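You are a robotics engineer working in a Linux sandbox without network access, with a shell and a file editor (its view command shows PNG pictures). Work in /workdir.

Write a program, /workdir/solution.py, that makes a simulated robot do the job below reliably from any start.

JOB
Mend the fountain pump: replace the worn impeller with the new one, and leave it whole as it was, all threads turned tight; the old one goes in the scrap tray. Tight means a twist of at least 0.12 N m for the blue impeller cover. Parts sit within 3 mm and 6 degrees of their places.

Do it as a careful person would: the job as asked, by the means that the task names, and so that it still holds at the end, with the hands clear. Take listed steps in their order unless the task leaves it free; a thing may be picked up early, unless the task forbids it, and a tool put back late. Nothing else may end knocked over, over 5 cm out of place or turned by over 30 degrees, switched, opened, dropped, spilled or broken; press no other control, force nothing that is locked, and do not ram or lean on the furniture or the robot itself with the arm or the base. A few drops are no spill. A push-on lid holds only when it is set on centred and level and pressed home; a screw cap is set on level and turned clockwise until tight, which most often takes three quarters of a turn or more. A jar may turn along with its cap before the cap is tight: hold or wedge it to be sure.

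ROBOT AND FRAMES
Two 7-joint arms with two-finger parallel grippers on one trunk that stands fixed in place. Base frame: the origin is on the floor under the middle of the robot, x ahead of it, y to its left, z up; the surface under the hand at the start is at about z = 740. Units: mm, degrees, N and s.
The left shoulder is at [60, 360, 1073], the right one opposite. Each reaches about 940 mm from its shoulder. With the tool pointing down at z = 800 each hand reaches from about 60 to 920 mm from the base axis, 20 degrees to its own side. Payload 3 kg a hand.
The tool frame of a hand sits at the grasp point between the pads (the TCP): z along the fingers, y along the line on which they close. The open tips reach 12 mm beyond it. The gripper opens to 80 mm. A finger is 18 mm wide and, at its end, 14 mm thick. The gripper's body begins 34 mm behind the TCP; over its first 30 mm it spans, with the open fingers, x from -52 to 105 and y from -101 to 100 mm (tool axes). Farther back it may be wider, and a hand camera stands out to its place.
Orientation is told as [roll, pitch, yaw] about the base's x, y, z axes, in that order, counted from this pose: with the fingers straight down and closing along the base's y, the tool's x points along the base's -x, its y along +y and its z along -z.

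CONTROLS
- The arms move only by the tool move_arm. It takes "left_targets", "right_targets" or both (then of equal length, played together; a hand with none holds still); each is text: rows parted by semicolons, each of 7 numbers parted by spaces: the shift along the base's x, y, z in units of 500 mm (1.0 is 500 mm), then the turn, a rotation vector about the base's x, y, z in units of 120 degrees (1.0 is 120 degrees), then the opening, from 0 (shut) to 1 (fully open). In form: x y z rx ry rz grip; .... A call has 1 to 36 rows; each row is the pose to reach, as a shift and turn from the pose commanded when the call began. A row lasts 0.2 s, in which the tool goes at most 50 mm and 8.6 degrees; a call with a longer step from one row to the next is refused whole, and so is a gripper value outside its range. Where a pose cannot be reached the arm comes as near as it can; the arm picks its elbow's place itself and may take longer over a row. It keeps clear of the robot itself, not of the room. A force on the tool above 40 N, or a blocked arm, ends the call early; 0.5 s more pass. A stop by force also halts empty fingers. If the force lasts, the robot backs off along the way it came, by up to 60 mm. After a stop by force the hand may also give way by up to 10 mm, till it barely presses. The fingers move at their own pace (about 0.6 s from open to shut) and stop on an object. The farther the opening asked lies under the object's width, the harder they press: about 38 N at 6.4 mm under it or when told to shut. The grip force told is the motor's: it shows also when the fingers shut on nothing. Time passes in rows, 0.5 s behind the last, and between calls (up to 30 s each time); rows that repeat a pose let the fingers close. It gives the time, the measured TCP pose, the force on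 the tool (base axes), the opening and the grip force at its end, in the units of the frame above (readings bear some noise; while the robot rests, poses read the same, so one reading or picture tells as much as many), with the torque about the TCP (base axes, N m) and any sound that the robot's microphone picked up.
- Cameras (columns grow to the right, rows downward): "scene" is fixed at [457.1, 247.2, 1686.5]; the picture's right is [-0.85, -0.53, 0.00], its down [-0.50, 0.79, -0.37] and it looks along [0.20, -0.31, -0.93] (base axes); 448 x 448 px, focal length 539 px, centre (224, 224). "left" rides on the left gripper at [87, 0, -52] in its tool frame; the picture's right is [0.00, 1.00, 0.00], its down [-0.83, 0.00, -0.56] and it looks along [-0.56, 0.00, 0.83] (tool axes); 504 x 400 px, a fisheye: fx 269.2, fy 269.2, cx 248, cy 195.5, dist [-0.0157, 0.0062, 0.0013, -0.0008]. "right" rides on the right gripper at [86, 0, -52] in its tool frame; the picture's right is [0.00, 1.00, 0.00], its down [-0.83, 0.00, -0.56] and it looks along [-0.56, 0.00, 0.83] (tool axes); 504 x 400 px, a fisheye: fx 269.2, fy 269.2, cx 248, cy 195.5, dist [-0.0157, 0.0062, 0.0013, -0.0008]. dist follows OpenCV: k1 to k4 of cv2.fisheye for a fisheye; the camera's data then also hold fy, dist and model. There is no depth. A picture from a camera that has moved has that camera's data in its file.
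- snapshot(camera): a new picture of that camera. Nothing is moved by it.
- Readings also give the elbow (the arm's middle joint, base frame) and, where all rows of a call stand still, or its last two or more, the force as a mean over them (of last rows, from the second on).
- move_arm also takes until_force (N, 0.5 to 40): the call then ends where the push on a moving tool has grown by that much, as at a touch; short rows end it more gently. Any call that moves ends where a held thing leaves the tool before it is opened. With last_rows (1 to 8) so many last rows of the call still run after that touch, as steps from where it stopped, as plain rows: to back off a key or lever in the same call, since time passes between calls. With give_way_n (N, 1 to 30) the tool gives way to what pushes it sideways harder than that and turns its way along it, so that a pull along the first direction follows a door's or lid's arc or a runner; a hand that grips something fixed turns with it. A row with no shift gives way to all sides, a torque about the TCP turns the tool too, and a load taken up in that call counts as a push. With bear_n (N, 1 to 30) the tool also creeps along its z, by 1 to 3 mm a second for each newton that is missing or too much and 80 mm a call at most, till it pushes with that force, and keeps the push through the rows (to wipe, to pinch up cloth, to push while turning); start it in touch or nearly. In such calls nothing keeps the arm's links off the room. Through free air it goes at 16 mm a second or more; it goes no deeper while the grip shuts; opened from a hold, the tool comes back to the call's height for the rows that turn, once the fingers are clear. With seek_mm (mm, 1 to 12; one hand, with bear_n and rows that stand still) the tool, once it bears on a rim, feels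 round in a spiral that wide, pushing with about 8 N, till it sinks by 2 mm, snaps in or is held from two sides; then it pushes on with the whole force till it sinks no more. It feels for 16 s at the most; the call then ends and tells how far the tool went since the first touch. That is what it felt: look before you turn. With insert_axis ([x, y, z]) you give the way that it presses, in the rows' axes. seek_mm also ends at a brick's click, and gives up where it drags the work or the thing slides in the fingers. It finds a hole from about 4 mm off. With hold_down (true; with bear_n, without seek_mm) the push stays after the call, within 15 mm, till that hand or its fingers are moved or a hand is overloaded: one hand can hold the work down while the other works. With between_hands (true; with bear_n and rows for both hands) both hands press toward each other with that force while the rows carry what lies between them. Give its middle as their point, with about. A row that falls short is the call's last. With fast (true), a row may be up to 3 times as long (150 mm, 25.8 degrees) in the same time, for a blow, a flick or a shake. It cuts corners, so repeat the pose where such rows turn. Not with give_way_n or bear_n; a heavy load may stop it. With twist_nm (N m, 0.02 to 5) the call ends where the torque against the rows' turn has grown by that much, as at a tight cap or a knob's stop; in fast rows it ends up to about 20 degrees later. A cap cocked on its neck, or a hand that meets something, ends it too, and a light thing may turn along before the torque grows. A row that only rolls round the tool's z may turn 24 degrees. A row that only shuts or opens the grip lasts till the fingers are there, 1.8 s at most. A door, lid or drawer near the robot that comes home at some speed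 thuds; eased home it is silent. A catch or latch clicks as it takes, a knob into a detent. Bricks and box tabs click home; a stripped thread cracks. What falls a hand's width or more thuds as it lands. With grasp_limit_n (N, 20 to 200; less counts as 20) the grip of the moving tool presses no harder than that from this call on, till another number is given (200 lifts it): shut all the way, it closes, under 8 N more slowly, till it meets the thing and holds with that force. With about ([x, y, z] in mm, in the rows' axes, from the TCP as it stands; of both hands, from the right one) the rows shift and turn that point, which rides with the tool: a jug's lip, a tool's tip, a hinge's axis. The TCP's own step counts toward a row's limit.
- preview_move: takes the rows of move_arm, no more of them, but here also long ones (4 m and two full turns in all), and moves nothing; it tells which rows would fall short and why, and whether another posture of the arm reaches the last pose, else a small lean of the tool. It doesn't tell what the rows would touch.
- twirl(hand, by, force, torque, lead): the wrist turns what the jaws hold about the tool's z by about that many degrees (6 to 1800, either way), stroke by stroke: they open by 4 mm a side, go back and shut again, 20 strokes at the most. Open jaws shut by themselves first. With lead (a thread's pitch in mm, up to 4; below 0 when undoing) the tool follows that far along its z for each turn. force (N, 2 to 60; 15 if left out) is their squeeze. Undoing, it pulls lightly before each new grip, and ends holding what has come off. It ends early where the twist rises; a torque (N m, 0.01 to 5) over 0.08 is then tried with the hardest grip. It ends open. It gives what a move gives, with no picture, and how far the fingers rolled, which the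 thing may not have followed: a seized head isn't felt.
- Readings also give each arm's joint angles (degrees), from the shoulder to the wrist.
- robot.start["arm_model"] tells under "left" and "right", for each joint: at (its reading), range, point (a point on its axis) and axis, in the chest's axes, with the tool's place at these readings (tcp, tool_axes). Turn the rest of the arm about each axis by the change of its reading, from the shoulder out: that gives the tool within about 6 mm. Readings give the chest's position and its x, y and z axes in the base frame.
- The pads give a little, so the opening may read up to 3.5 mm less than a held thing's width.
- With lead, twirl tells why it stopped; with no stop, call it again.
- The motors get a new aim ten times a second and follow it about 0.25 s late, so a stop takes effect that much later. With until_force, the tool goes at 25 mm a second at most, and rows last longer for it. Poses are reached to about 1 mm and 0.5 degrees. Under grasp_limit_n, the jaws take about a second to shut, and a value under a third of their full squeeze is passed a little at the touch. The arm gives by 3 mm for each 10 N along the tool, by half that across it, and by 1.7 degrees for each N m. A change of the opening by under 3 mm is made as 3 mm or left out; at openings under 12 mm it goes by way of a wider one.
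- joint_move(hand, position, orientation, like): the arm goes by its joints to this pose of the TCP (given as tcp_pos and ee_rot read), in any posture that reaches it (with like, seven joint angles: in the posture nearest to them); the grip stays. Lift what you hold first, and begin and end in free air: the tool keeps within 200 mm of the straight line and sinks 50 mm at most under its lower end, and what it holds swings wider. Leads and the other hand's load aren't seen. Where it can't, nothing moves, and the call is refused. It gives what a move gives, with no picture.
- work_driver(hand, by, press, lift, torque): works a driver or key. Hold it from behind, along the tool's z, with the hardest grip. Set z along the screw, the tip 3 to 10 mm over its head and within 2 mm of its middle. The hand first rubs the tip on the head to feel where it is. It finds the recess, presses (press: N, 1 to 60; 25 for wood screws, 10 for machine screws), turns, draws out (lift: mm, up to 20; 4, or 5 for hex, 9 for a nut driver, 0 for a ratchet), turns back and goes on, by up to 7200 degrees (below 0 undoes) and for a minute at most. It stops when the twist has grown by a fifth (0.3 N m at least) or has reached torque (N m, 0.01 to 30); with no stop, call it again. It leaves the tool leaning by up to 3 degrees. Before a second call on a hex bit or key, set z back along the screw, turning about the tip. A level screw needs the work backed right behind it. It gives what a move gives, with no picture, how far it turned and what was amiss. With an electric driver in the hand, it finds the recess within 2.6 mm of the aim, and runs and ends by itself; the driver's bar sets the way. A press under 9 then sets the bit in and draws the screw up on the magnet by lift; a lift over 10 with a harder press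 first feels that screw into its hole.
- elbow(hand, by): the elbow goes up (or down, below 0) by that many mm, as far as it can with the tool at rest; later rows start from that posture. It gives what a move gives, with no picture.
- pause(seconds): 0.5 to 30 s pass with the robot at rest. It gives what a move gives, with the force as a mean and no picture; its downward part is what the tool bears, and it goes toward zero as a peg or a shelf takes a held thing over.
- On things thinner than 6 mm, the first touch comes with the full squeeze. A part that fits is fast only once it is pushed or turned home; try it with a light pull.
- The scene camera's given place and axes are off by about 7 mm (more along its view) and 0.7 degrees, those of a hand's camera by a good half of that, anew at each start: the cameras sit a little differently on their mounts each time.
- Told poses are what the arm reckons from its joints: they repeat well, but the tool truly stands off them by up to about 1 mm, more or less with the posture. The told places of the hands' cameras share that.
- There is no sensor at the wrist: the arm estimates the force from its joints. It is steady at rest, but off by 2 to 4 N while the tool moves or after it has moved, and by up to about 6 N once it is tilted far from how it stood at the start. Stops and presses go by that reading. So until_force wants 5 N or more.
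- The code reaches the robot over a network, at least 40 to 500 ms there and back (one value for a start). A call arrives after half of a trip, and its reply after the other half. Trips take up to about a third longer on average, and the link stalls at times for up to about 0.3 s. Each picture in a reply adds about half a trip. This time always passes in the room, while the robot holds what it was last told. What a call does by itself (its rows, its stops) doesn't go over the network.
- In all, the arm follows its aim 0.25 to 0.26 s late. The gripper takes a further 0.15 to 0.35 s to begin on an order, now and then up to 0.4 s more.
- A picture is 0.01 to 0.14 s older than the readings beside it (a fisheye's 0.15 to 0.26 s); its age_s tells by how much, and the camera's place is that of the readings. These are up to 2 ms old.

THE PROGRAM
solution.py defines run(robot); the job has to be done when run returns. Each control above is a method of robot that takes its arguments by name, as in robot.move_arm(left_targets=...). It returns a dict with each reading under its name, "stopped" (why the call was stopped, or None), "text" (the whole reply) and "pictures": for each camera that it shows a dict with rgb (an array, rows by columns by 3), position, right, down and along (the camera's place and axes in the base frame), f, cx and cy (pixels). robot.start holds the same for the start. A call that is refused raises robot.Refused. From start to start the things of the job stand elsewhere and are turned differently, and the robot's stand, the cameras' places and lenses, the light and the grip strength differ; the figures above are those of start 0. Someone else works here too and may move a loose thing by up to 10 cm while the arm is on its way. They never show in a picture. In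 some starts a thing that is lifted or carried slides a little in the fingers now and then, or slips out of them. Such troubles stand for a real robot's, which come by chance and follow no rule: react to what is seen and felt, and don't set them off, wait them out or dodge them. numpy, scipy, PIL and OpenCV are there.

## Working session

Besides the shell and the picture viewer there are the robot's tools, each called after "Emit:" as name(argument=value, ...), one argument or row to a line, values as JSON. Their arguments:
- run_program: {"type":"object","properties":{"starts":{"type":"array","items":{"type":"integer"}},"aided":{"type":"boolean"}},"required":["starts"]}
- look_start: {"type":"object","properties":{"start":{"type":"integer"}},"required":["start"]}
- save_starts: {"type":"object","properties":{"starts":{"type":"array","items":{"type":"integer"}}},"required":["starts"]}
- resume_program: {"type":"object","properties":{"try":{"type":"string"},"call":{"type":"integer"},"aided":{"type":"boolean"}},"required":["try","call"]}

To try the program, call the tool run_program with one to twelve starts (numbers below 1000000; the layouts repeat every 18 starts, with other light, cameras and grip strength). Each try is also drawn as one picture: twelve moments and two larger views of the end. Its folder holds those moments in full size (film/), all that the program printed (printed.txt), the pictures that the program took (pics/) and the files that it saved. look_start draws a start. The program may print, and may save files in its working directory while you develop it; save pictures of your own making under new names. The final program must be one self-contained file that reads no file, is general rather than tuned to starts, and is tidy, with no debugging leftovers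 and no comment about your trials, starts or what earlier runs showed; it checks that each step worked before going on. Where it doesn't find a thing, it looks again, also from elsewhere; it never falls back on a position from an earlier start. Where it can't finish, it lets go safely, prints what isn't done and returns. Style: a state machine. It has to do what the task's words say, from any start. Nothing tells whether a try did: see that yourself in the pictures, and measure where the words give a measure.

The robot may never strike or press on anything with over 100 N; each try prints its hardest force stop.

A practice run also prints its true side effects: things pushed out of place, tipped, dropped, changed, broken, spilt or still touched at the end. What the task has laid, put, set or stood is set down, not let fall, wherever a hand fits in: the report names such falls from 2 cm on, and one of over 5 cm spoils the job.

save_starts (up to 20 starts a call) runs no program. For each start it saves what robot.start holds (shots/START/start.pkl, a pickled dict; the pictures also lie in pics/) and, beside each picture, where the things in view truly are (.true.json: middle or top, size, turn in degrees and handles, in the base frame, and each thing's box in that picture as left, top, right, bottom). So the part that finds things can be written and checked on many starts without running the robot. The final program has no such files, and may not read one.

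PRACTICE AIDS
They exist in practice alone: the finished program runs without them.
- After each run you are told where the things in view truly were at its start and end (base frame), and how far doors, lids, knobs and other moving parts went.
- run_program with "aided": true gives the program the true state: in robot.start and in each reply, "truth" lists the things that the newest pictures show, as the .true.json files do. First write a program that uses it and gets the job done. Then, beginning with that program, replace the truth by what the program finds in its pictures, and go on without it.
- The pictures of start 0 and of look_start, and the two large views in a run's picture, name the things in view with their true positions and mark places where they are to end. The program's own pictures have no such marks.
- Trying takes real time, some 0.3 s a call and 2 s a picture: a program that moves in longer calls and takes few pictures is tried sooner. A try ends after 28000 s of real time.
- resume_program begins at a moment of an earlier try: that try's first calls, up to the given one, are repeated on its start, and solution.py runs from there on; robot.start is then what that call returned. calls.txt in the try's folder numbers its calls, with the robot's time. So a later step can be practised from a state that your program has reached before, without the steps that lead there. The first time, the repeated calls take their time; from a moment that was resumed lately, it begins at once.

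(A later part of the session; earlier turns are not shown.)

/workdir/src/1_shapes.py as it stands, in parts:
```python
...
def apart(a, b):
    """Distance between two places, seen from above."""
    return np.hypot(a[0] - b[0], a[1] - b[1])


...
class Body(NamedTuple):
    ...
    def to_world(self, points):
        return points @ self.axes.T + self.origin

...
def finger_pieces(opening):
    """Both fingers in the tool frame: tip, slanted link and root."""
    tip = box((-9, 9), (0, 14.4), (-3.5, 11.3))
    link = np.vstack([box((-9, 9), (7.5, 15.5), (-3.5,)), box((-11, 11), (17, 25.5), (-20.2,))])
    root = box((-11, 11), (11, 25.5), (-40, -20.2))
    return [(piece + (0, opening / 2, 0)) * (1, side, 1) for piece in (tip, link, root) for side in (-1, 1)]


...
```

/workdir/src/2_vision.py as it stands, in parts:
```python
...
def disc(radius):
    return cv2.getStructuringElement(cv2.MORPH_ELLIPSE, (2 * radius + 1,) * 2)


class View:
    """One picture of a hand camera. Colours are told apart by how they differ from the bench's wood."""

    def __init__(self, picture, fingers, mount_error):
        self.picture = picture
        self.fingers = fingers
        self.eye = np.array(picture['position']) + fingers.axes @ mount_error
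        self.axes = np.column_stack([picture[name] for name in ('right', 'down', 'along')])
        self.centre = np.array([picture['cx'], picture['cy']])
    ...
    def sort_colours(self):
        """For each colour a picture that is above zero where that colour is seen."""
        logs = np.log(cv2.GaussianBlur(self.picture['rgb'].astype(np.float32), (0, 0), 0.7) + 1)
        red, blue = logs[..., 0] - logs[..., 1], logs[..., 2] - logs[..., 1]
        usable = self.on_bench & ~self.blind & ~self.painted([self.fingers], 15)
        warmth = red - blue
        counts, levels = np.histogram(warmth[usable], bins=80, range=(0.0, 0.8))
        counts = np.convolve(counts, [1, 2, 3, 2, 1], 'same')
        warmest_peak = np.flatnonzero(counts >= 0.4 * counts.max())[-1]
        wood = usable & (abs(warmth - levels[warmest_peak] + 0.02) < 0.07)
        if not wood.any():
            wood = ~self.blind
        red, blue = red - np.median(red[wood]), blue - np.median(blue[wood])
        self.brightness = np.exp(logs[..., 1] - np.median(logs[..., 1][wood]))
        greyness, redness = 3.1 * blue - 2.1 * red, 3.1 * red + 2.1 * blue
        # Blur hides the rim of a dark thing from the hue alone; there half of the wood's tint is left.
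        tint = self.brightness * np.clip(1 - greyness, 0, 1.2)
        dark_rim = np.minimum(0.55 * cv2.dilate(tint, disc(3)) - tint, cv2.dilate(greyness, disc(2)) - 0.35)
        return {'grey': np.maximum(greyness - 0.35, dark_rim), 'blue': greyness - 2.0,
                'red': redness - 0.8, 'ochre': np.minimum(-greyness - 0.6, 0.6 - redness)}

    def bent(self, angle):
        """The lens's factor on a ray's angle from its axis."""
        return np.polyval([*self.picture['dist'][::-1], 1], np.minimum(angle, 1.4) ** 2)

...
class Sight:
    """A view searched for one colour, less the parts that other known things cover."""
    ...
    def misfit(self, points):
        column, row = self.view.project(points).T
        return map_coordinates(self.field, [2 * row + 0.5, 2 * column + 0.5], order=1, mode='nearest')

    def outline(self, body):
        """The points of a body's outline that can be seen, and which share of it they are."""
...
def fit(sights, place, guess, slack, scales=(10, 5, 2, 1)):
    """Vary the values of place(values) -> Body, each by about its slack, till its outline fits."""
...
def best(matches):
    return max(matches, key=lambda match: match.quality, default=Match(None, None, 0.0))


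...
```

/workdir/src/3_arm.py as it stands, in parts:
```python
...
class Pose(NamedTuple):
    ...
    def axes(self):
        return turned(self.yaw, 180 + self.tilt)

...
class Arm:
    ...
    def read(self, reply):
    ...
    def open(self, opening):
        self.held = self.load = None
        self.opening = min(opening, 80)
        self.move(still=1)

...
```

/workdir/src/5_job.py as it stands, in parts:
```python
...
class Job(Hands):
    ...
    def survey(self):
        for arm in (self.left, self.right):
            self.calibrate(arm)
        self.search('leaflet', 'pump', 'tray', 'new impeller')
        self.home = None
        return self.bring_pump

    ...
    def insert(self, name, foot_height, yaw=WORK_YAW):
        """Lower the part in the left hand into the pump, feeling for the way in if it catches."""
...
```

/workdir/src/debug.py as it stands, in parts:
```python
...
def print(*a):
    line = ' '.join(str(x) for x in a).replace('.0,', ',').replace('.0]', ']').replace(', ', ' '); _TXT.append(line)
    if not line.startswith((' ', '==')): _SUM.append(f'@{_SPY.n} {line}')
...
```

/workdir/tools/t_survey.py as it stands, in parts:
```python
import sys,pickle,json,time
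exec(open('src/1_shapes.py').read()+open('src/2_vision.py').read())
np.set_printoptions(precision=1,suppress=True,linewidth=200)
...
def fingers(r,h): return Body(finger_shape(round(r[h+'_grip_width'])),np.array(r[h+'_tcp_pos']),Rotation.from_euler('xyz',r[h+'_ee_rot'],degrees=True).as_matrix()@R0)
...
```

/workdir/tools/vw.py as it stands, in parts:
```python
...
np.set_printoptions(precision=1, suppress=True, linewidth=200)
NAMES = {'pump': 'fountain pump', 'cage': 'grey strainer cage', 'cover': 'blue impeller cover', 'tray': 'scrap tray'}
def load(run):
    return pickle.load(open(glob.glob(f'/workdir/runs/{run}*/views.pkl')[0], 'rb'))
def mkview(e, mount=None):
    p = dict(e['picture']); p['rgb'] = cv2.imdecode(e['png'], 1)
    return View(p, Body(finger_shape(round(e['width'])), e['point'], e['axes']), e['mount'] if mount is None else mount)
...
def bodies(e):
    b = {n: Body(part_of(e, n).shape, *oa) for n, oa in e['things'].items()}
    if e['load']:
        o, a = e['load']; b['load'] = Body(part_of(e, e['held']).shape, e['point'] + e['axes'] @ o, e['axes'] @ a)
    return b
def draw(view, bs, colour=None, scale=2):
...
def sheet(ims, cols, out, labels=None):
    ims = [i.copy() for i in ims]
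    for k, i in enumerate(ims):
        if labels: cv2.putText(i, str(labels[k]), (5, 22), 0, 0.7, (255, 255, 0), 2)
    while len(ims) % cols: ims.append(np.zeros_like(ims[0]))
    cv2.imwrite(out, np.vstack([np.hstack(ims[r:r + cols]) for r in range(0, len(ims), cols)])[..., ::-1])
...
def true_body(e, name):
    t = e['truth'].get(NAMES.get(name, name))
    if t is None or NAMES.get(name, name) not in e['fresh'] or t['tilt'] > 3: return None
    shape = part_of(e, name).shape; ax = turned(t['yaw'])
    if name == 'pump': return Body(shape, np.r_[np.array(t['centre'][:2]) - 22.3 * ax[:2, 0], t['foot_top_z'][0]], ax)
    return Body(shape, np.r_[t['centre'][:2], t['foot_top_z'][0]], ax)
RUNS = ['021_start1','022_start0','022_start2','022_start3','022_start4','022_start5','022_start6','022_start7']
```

View /workdir/view/v.png

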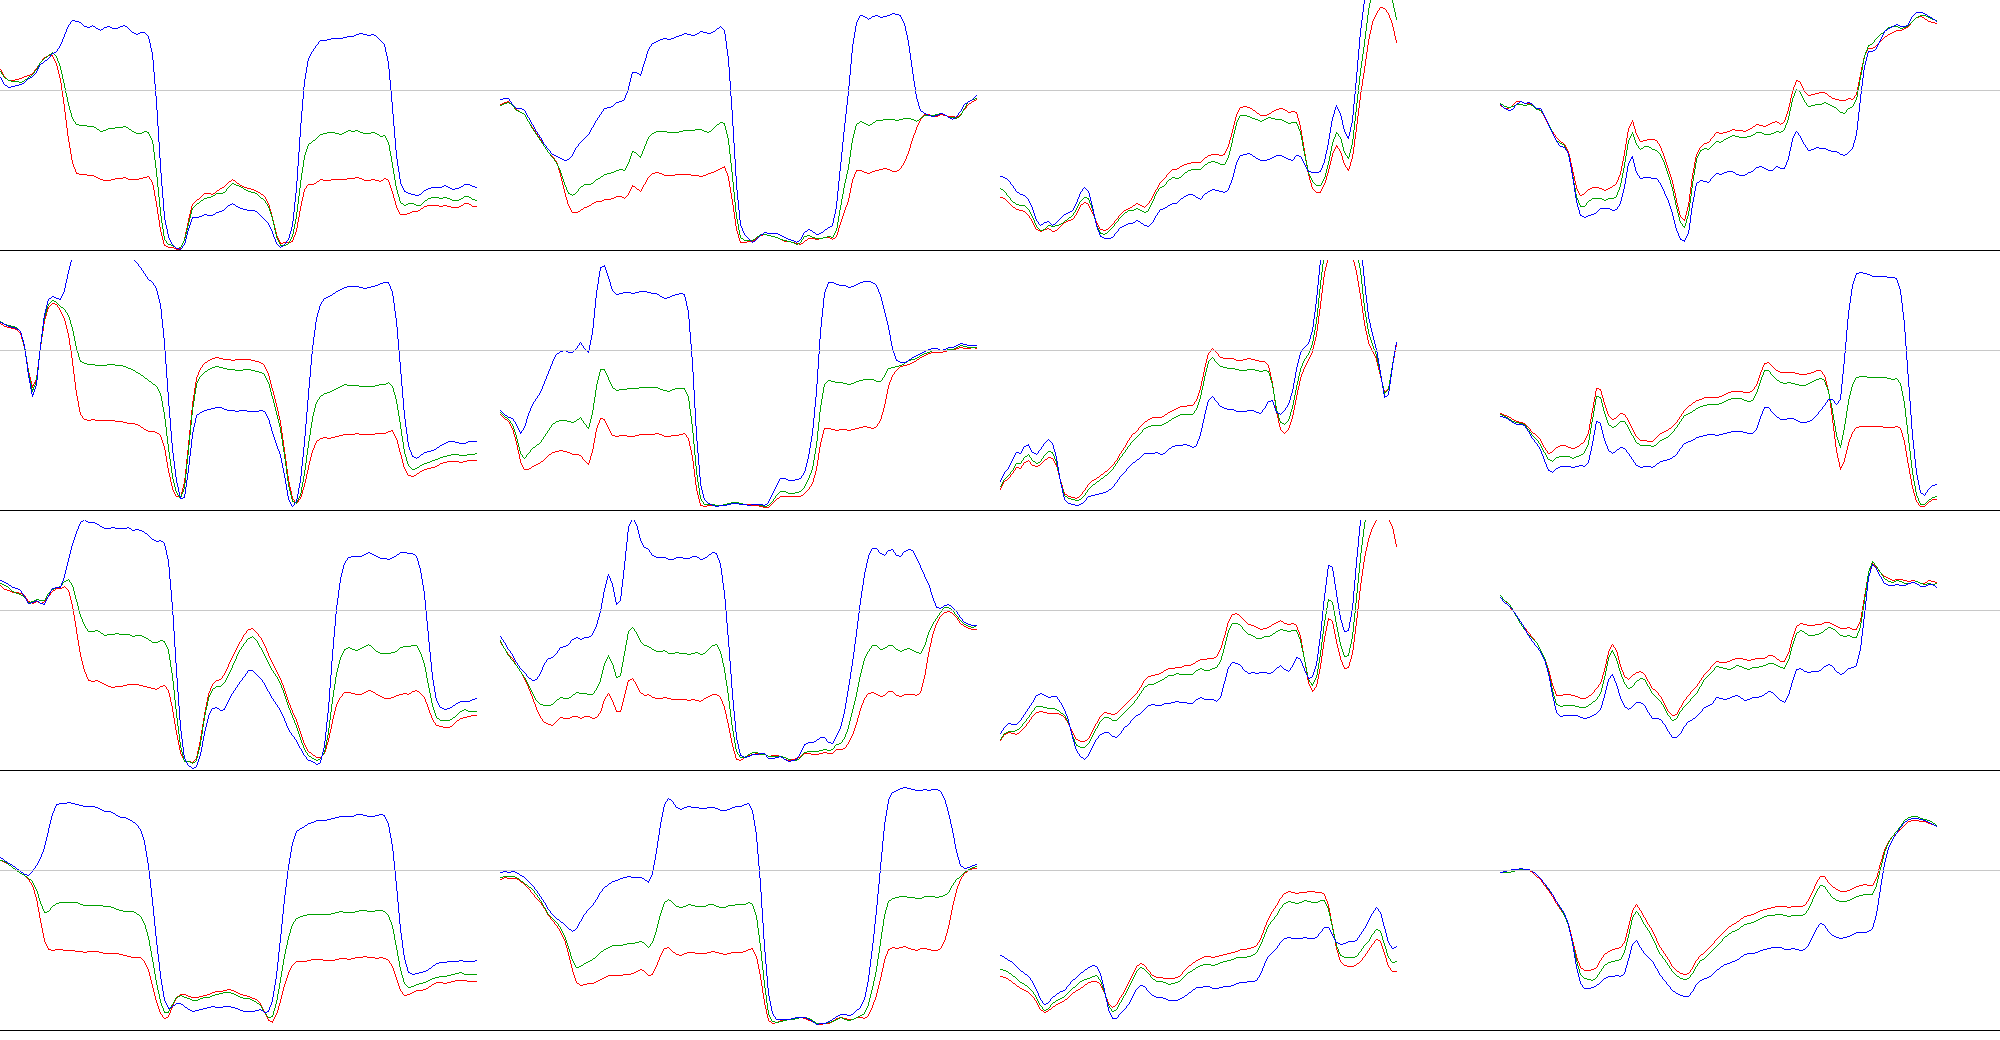

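```bash
cd /workdir; python3 - <<'E'
p='src/2_vision.py'; s=open(p).read()
a=s.index("        red, blue = red - np.median(red[wood])"); b=s.index("    def bent(self")
s=s[:a]+'''        red, blue = red - np.median(red[wood]), blue - np.median(blue[wood])
        greyness, redness = 3.1 * blue - 2.1 * red, 3.1 * red + 2.1 * blue
        self.brightness = np.exp(logs[..., 1] - np.median(logs[..., 1][wood]))
        coolness = self.brightness * (np.exp(blue) - np.exp(red))
        return {'grey': edged(greyness > 0.4, coolness), 'blue': edged(greyness > 1.7, coolness),
                'ochre': edged((greyness < -0.45) & (redness < 0.6), -coolness), 'red': redness - 0.8}

'''+s[b:]
s=s.replace('''class View:''','''def edged(patches, signal):
    """Above zero in these patches. Their blurred edge is put where the signal has risen half way."""
    patches = cv2.morphologyEx(patches.astype(np.uint8), cv2.MORPH_OPEN, disc(1))
    half = (cv2.dilate(signal, disc(4)) + cv2.erode(signal, disc(4))) / 2
    edge = np.where(cv2.dilate(patches, disc(2)), signal - half, -0.1)
    return np.where(cv2.erode(patches, disc(2)), 0.1, edge).astype(np.float32)


class View:''',1)
open(p,'w').write(s)
E
cat > tools/t_gauge.py <<'E'
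import sys; sys.path.insert(0,'/workdir/tools')
from vw import *
from scipy.optimize import least_squares
def calib(v):
    s,f=Sight(v,'grey'),v.fingers
    return best(fit([s], lambda error: f._replace(origin=f.to_world(-error)), g, 8) for g in product((-6,6),(0,),(-6,6)))
allr={}
for run in RUNS:
    log=load(run); m=calib(mkview(log[0],np.zeros(3))); out=f'{run[-1]} cal {m.values} q{m.quality:.2f} '
    for name,colour in (('cover','blue'),('cage','grey'),('worn impeller','ochre')):
        data=[]
        for e in log:
            if e['side']!='left' or e['caller'] in('search','calibrate'): continue
            b=true_body(e,name)
            if b is None or apart(b.origin,e['point'])>15 or (name in e['stack'] and (name!='cover' or e['stack'][-1]!=name)): continue
            v=mkview(e,m.values); s=Sight(v,colour,[v.fingers]+([x for n,x in bodies(e).items() if n in('pump','leaflet')] if colour=='grey' else []))
            data.append((v,s,b))
        d=np.zeros(3)
        for sc in (4,2,1):
            pts=[s.outline(b._replace(origin=b.origin-v.fingers.axes@d))[0]+v.fingers.axes@d for v,s,b in data]
            r=least_squares(lambda d:np.concatenate([s.misfit(p-v.fingers.axes@d) for (v,s,b),p in zip(data,pts)]),d+1e-3,loss='cauchy',f_scale=sc,diff_step=None,x_scale=1,jac=lambda d:np.array([np.concatenate([s.misfit(p-v.fingers.axes@(d+n*.3))-s.misfit(p-v.fingers.axes@(d-n*.3)) for (v,s,b),p in zip(data,pts)])/.6 for n in np.eye(3)]).T); d=r.x
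        out+=f'| {name[:5]} n{len(data)} {d} med{np.median(r.fun):.1f} mad{np.median(abs(r.fun)):.1f} '; allr.setdefault(name,[]).append(d)
    print(out)
for n,a in allr.items(): print(n,np.mean(a,0),np.std(a,0))
E
python3 tools/t_gauge.py
```

```text
1 cal [ 6.6  0.1 -6.9] q0.66 | cover n11 [ 0.6  1.2 -3.3] med0.2 mad0.6 | cage n7 [ 0.3  1.4 -2.7] med0.1 mad0.8 | worn  n3 [-1.   1.  -2.7] med0.0 mad0.6 
0 cal [-2.3 -2.1 -4.5] q0.65 | cover n16 [ 0.8  0.  -1.7] med0.4 mad0.8 | cage n7 [ 0.1 -0.5 -1.2] med0.1 mad0.7 | worn  n3 [-0.6 -0.3 -1.3] med-0.0 mad0.6 
2 cal [-3.8 -2.1  6.6] q0.51 | cover n5 [ 0.5  0.2 -2.3] med0.4 mad0.7 | cage n3 [ 0.5 -0.1 -2.7] med0.0 mad1.0 | worn  n3 [-0.6  0.6 -2.4] med0.1 mad0.6 
3 cal [-1.2  2.8  7.1] q0.55 | cover n5 [ 0.5  0.1 -2.4] med0.5 mad0.7 | cage n3 [ 0.4  0.1 -3. ] med0.0 mad0.6 | worn  n3 [-0.  -0.2 -2.9] med0.1 mad0.6 
4 cal [-1.7 -1.2  4.7] q0.60 | cover n11 [ 0.9 -0.1 -2.7] med0.4 mad0.7 | cage n7 [ 0.5 -0.4 -3.1] med0.0 mad0.6 | worn  n3 [ 0.2  0.1 -3.2] med0.1 mad0.6 
5 cal [-1.7 -0.2 -1.8] q0.71 | cover n11 [ 0.2  0.3 -3. ] med0.4 mad0.7 | cage n7 [ 0.2 -0.4 -2.9] med0.1 mad1.0 | worn  n3 [-1.2  0.7 -2.5] med0.1 mad0.6 
6 cal [ 1.9  3.7 -4.8] q0.64 | cover n11 [-0.1 -0.3 -2.9] med0.3 mad0.8 | cage n7 [-0.5  0.3 -2.7] med0.1 mad0.7 | worn  n3 [-1.8 -0.2 -1.6] med0.2 mad0.7 
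7 cal [-1.8  4.1  3.7] q0.62 | cover n11 [ 0.9  0.6 -2.4] med0.3 mad0.7 | cage n7 [ 0.   0.6 -2.5] med0.1 mad0.7 | worn  n3 [-0.7  0.5 -2. ] med-0.0 mad1.0 
cover [ 0.5  0.2 -2.6] [0.3 0.4 0.5]
cage [ 0.2  0.1 -2.6] [0.3 0.6 0.5]
worn impeller [-0.7  0.3 -2.3] [0.6 0.5 0.6]
```

```bash
cd /workdir; python3 - <<'E'
p='src/1_shapes.py'; s=open(p).read()
s=s.replace("""(0, 14.4), (-3.5, 11.3))""","""(0, 14.4), (-6, 8.8))""").replace("(7.5, 15.5), (-3.5,))","(7.5, 15.5), (-6,))").replace("(17, 25.5), (-20.2,))","(17, 25.5), (-22.7,))").replace("(-40, -20.2))","(-42, -22.7))")
open(p,'w').write(s)
E
cat > /tmp/a.py <<'E'
import sys; sys.path.insert(0,'/workdir/tools')
from vw import *
def calib(v):
    s,f=Sight(v,'grey'),v.fingers
    return best(fit([s], lambda error: f._replace(origin=f.to_world(-error)), g, 8) for g in product((-6,6),(0,),(-6,6)))
ims=[];lab=[]
for run in RUNS[1:5]:
    log=load(run)
    for i in (0,1):
        v=mkview(log[i],np.zeros(3)); m=calib(v); im=draw(v,[m.body],'grey',3); ims.append(np.hstack([im[740:1100,120:620],im[740:1100,880:1380]])); lab.append(f'{m.values} {m.quality:.2f}')
sheet(ims,2,'/workdir/view/v.png',lab)
E
python3 /tmp/a.py
```

```text
(no output)
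```

View /workdir/view/v.png

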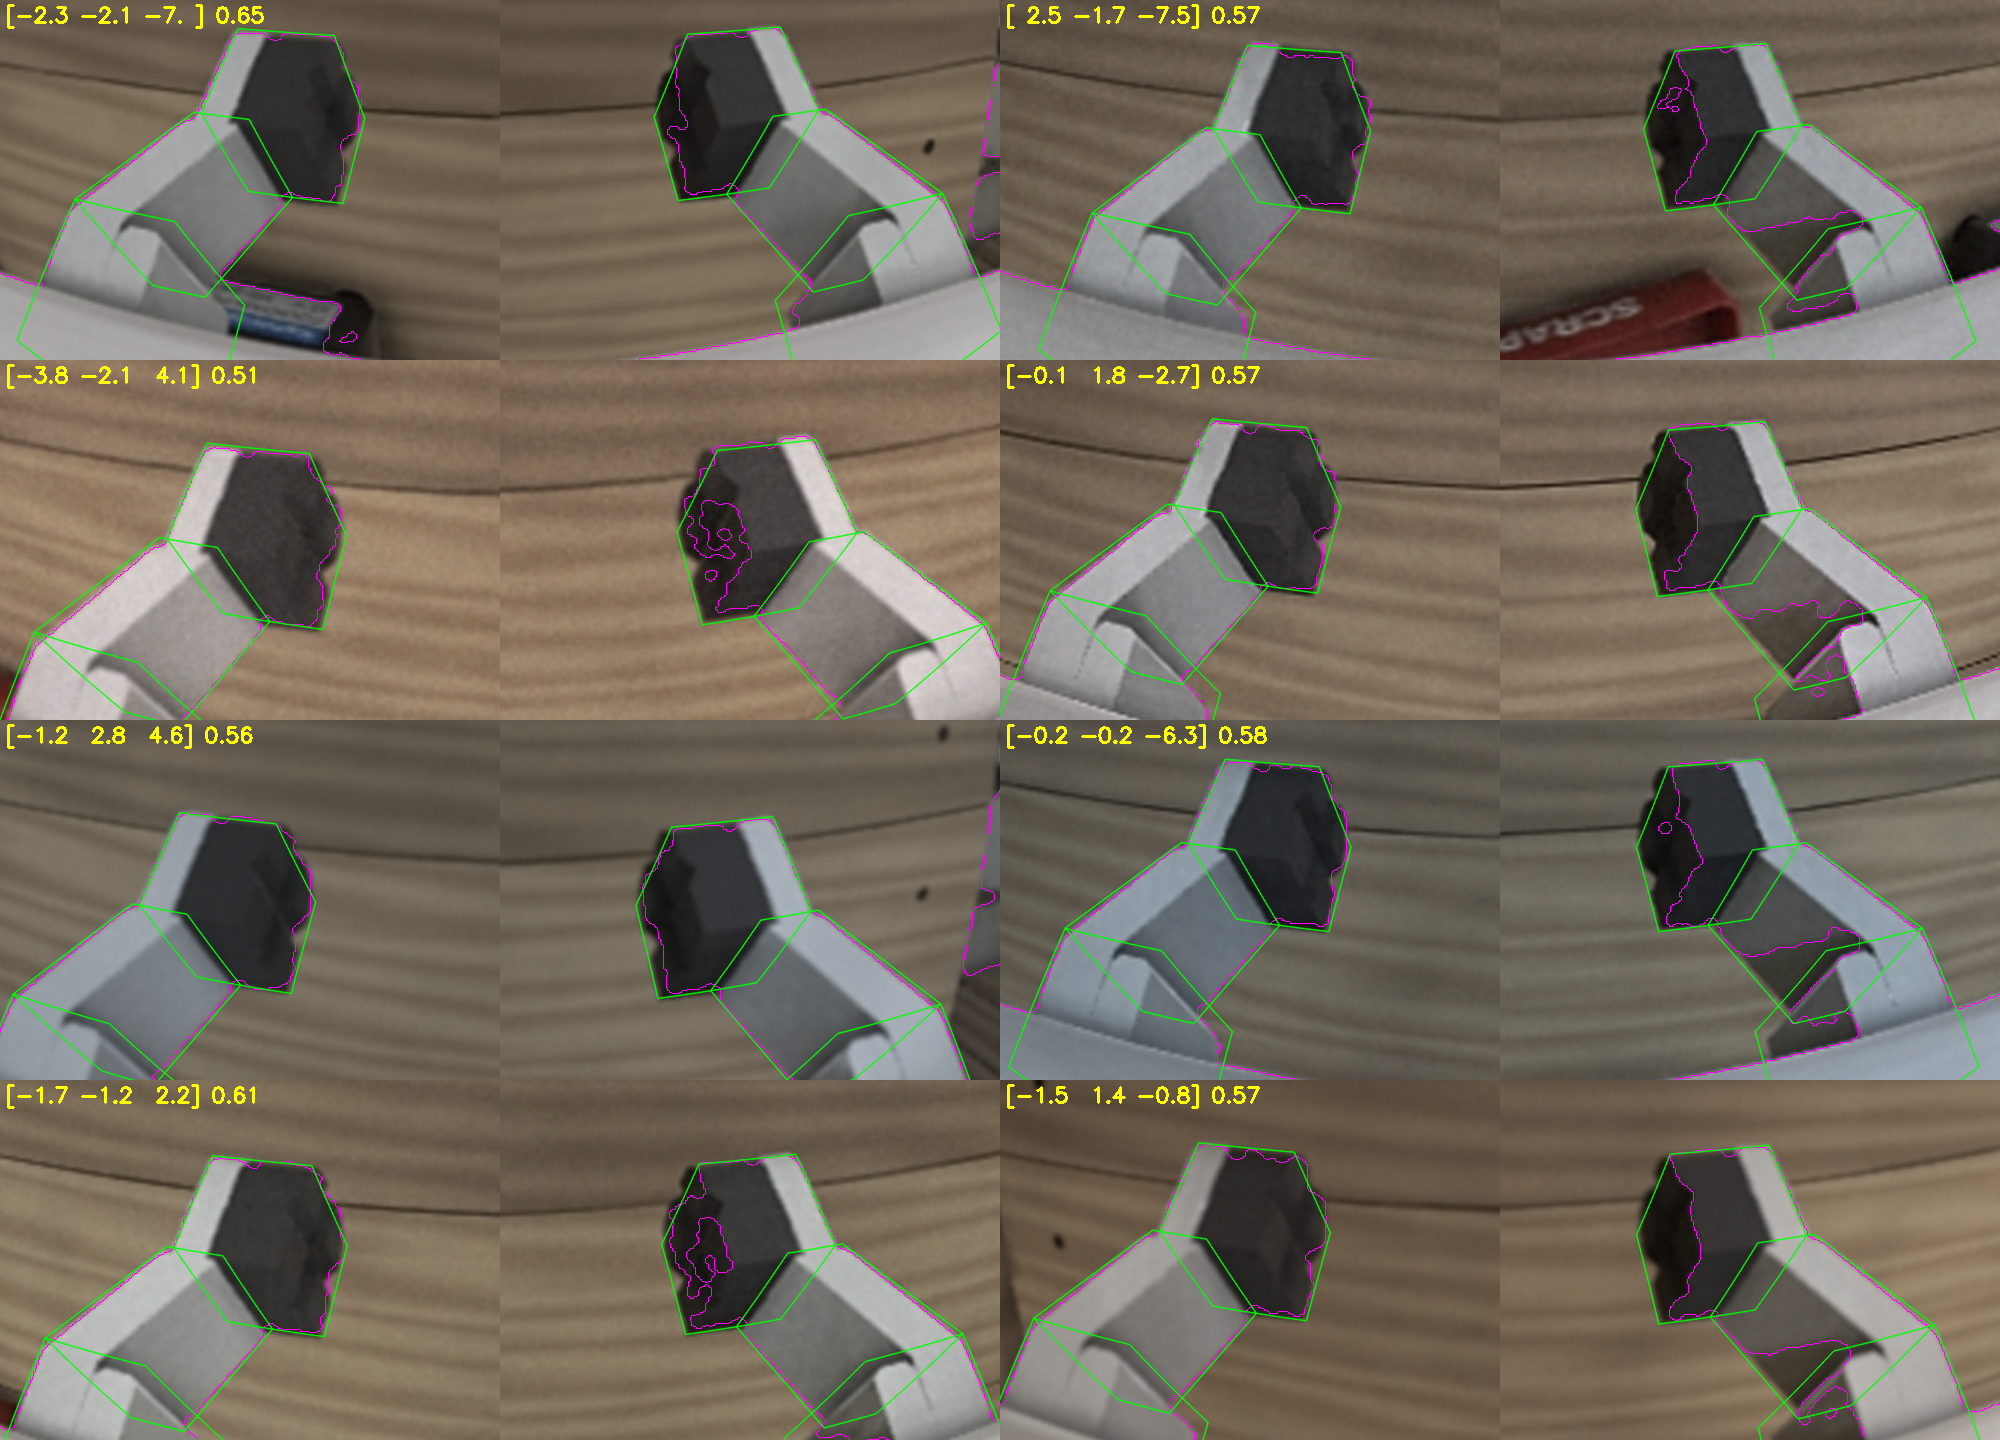

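```bash
cd /workdir; for f in runs/022_start*/log.txt; do grep -B2 'heard: pop' $f | sed 's/.* w\(5[0-9.]*\) F\(\[[^]]*\]\).*/\2/' | tr '\n' ' '; grep 'heard: snap' $f | head -1| cut -c1-130; done; grep -h "load " runs/022_start*/log.txt | awk '{print $2}' | sort | uniq -c; grep -h -A2 "seek_mm" runs/022_start[04567]/log.txt | cut -c1-220; grep -c "first touch" runs/022_start*/log.txt | tr '\n' ' '; sed -n '/tighten_cover/,/put_on_cage/p' runs/022_start4/log.txt | sed -n 42,66p | cut -c1-150
```

```text
[0.8 -1.4 -18.7] [0.1 -1.5 -20.3] [-3 0.5 -1]    .335 t489 l 8r [454.3 36.9 826.1] [0.1 0 -90.2] w57.8 F[-7.93 5.54 21.21] T-0.04 bear_n=22  ['heard: snap']
[3.2 -0.9 -10] [4.6 0 -12.1] [1.7 -2.8 2.7] [2.1 -0.2 -17.2] [4.4 -1 -19.4] [0.1 0 1.5] [-0.8 -0.9 -9.9] [0.6 -1.5 -13.4] [0.2 -0.1 -0.8]    .366 t529 l 8r [482.5 35.3 826.3] [-0.1 0 -90.1] w57.7 F[-4.85 5.01 21.14] T0.03 bear_n=22  ['heard: snap']
[3.3 0.2 -14] [2.9 -0.3 -17.8] [2.1 -1.4 -0.5]    .312 t483 l 8r [480.1 39.3 826.5] [-0.1 0 -89.8] w57.7 F[-5.58 2.16 21.6] T-0.06 bear_n=22  ['heard: snap']
[0.7 0.1 -13.2] [0.7 -0.5 -16] [-3.5 0.8 -0.2]    .336 t582 l 8r [483 34.8 825.8] [-0.1 0 -89.8] w57.7 F[-7.23 2.82 20.91] T0.14 bear_n=22  ['heard: snap']
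[-0.3 -0.6 -16.9] [-0.6 -1.5 -17.4] [-0.6 1.6 0.7]    .342 t568 l 8r [484.4 32.3 826.3] [-0.1 -0.3 -89.9] w57.5 F[-4.14 6.71 21.35] T0.09 bear_n=22  ['heard: snap']
     19 cage
     20 cover
      7 new
     12 pump
     14 worn
runs/022_start0/log.txt:0 runs/022_start2/log.txt:0 runs/022_start3/log.txt:1 runs/022_start4/log.txt:0 runs/022_start5/log.txt:0 runs/022_start6/log.txt:0 runs/022_start7/log.txt:0 runs/022_start8/log.txt:0    .281 t423 l 2r [480.4 37.9 815] [0 -0.1 -48.2] w46.8 F[2 -1.5 1.2] T0.11   
  twists 6 stopped in row 14 (left hand): the torque grew by the amount asked; the commanded pose is now the measured one [-0.2 -0.1 -0.  -0.1 -0.   0
   .282 t424 l 15r [480.4 38 814.9] [0 -0.1 -52.4] w47.1 F[1.2 -0.4 -0.6] T-0.11 twist_nm=0.35 grasp_limit_n=25 the torque grew by the amount asked; t
   .283 t425 l 2r [480.4 38.3 814.9] [0 -0.1 -52.4] w58.0 F[1.01 -0.98 -0.26] T-0.06   
   .284 t426 l 2r [480.4 37.9 814.4] [-0.1 -0.1 -39.7] w58.0 F[0.9 0.3 1.1] T0.01   
   .285 t427 l 1r [480.5 38.1 814.5] [-0.1 -0.1 -43.6] w58.0 F[1.4 -0.6 0] T0.05   
   .286 t429 l 3r [480.3 38.1 814.5] [0 -0.1 -43.6] w47.1 F[1.15 -0.38 0.3] T0.07 grasp_limit_n=25  
   .287 t430 l 2r [480.4 38.1 814.5] [-0.1 -0.1 -44.3] w47.1 F[0.7 -1.2 -0.3] T0.14   
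   .288 t431 l 2r [480.5 38 814.5] [-0.1 0 -45.5] w47.1 F[1.9 -0.7 0.4] T0.23   
   .289 t432 l 2r [480.5 37.9 814.5] [-0.1 0 -46.4] w47.1 F[2.1 0 -1.1] T0.19   
   .290 t433 l 2r [480.5 37.9 814.5] [-0.1 0 -47.4] w46.8 F[0.4 0.8 2.7] T0.03   
   .291 t434 l 2r [480.4 38 814.5] [-0.1 0.1 -48.3] w46.8 F[1.8 -1 1.6] T0.12   
  twists 7 stopped in row 3 (left hand): the torque grew by the amount asked; the commanded pose is now the measured one [0.1 0.1 0.2 0.2 0.  0.1]
   .292 t435 l 15r [480.7 38.4 814.3] [0 0.1 -52.3] w47.1 F[-1.3 0.2 1.3] T-0.21 twist_nm=0.35 grasp_limit_n=25 the torque grew by the amount asked; t
   .293 t437 l 2r [480.7 38.5 814.3] [0 0.1 -52.3] w58.3 F[-0.77 0.36 1.07] T-0.12   
   .294 t438 l 2r [480.6 38 814.4] [-0.1 0.1 -39.9] w58.3 F[0.5 -0.9 1.6] T-0.12   
   .295 t438 l 1r [480.5 38 814.1] [0 0.1 -44] w58.3 F[-0.5 0.1 1] T-0.08   
   .296 t440 l 3r [480.2 38.3 814.1] [-0.1 0.2 -44] w47.1 F[-0.95 0.65 1.47] T-0.06 grasp_limit_n=25  
   .297 t441 l 2r [480.4 38.3 814.1] [-0.2 0.2 -44.7] w46.8 F[-0.6 0.7 1.4] T0.04   
   .298 t442 l 2r [480.5 38.4 814.1] [-0.2 0.2 -45.5] w46.8 F[1.3 1.6 2.7] T0.0   
   .299 t443 l 2r [480.6 38.5 814.1] [-0.2 0.2 -46.7] w46.8 F[2.3 -1.2 1] T0.11   
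   .300 t444 l 2r [480.6 38.4 814.2] [-0.2 0.2 -47.4] w46.8 F[3.4 2.5 -0.1] T0.13   
   .301 t445 l 2r [480.6 38.4 814.1] [-0.2 0.2 -48.6] w46.8 F[1.6 0.5 1] T0.1   
  twists 8 stopped in row 3 (left hand): the torque grew by the amount asked; the commanded pose is now the measured one [-0.1  0.   0.   0.1  0.1  0.
   .302 t446 l 15r [480.2 39 814.1] [0 0.2 -53.7] w47.4 F[-0.1 1.8 0.6] T-0.29 twist_nm=0.35 grasp_limit_n=25 the torque grew by the amount asked; the
```

```bash
cd /workdir; cat > /tmp/a.py <<'E'
import sys; sys.path.insert(0,'/workdir/tools')
from vw import *
for run in RUNS:
    log=load(run); out=[]
    for name in ('fountain pump','new impeller','scrap tray','leaflet','grey strainer cage','blue impeller cover','worn impeller'):
        seq=[]
        for e in log:
            t=e['truth'].get(name)
            if t and (not seq or apart(t['centre'],seq[-1])>8): seq.append([int(c) for c in t['centre'][:2]])
        out.append(f"{name.split()[0][:4]}{len(seq)}" + (str(seq) if name in('new impeller','scrap tray','fountain pump') and len(seq)>{'n':2,'s':1,'f':3}[name[0]] else ''))
    print(run,' '.join(out).replace(', ',' '))
E
python3 /tmp/a.py; grep -h -m1 -A3 "r .* w4[0-9]" runs/022_start5/log.txt | head -0; sed -n '/put_in_new/,/put_on_cover/p' runs/022_start4/log.txt | grep -v "see pump" | sed -n 8,22p | cut -c1-130
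```

```text
021_start1 foun2 new3[[799 18] [557 128] [480 39]] scra1 leaf1 grey6 blue5 worn3
022_start0 foun3 new4[[717 59] [579 153] [454 38] [625 110]] scra1 leaf1 grey7 blue7 worn4
022_start2 foun2 new1 scra1 leaf1 grey4 blue4 worn4
022_start3 foun2 new2 scra1 leaf1 grey4 blue4 worn4
022_start4 foun2 new3[[870 254] [555 104] [481 38]] scra1 leaf1 grey6 blue5 worn3
022_start5 foun3 new4[[667 20] [530 155] [480 39] [750 -18]] scra1 leaf1 grey8 blue6 worn4
022_start6 foun3 new4[[761 177] [531 154] [482 38] [681 150]] scra1 leaf1 grey7 blue6 worn4
022_start7 foun3 new4[[727 59] [530 153] [481 38] [701 -73]] scra1 leaf1 grey7 blue6 worn5
   .167 t246 l 1r [480.7 38.6 900] [-0.3 -0.1 -49.9] w46.8 F[1.7 0.2 -1.5] T-0.15   
   .168 t248 l 10r [869 255 900.3] [-0.3 -19.8 -60] w46.8 F[1.1 0.4 1.5] T-0.16   
   .169 t249 l 1r [868.9 255.1 864.7] [-0.1 -19.9 -59.8] w46.8 F[0.2 0.5 1] T-0.11   
  see new impeller v[26] q0.43 n8 NOT FOUND err [-1.4  1.4  0. ] yaw 0.0 tilt 0/0 true [870 254 773]
   .172 t254 l 11r [868.7 255.8 821.9] [-0.1 -19.9 -59.8] w46.8 F[0.9 1.2 2.3] T-0.01 until_force=8  
  see new impeller v[27] q0.30 n8 NOT FOUND err [  9.  -23.7 -18.3] yaw 0.0 tilt 81/0 true [870 254 773]
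   .175 t257 l 6r [868.9 255.5 799.9] [-0.1 -19.9 -59.8] w46.8 F[0.2 -0.2 1] T0.12 until_force=8  
  see new impeller v[28] q0.30 n8 NOT FOUND err [ 12.4 -42.5 -18.3] yaw 0.0 tilt 81/0 true [870 254 773]
   .178 t260 l 3r [868.9 255.4 800] [-0.1 -19.9 -59.8] w11.5 F[0.28 -0.32 1.02] T0.13 grasp_limit_n=200  
   .179 t261 l 2r [868.8 254.7 810.1] [-0.1 -19.9 -59.8] w11.5 F[0.1 -1.5 0.9] T-0.1   
   .180 t263 l 7r [719.8 185.4 810.3] [0 -19.8 -59.8] w11.5 F[0.8 -0.4 -0.1] T-0.07   
   .181 t266 l 11r [556.2 104.8 810.6] [-0.4 -20 -134.8] w11.5 F[3.4 -0.1 0.7] T-0.21   
  load new impeller v29 q0.20 d[ 17.5  -2.5 -39.8] err [0.4 0.1 4.2] yaw 0.0 tilt 40/1 true [555 104 783]
   .184 t270 l 5r [556.3 104.8 800.1] [0 -19.8 -134.8] w11.5 F[2.9 -0.4 2.2] T-0.08 until_force=6 the force on the tool changed by
   .185 t271 l 2r [556.6 104.6 800.1] [0 -19.8 -134.9] w11.5 F[1.3 -0.4 0.4] T-0.06 until_force=6 the force on the tool changed by
```

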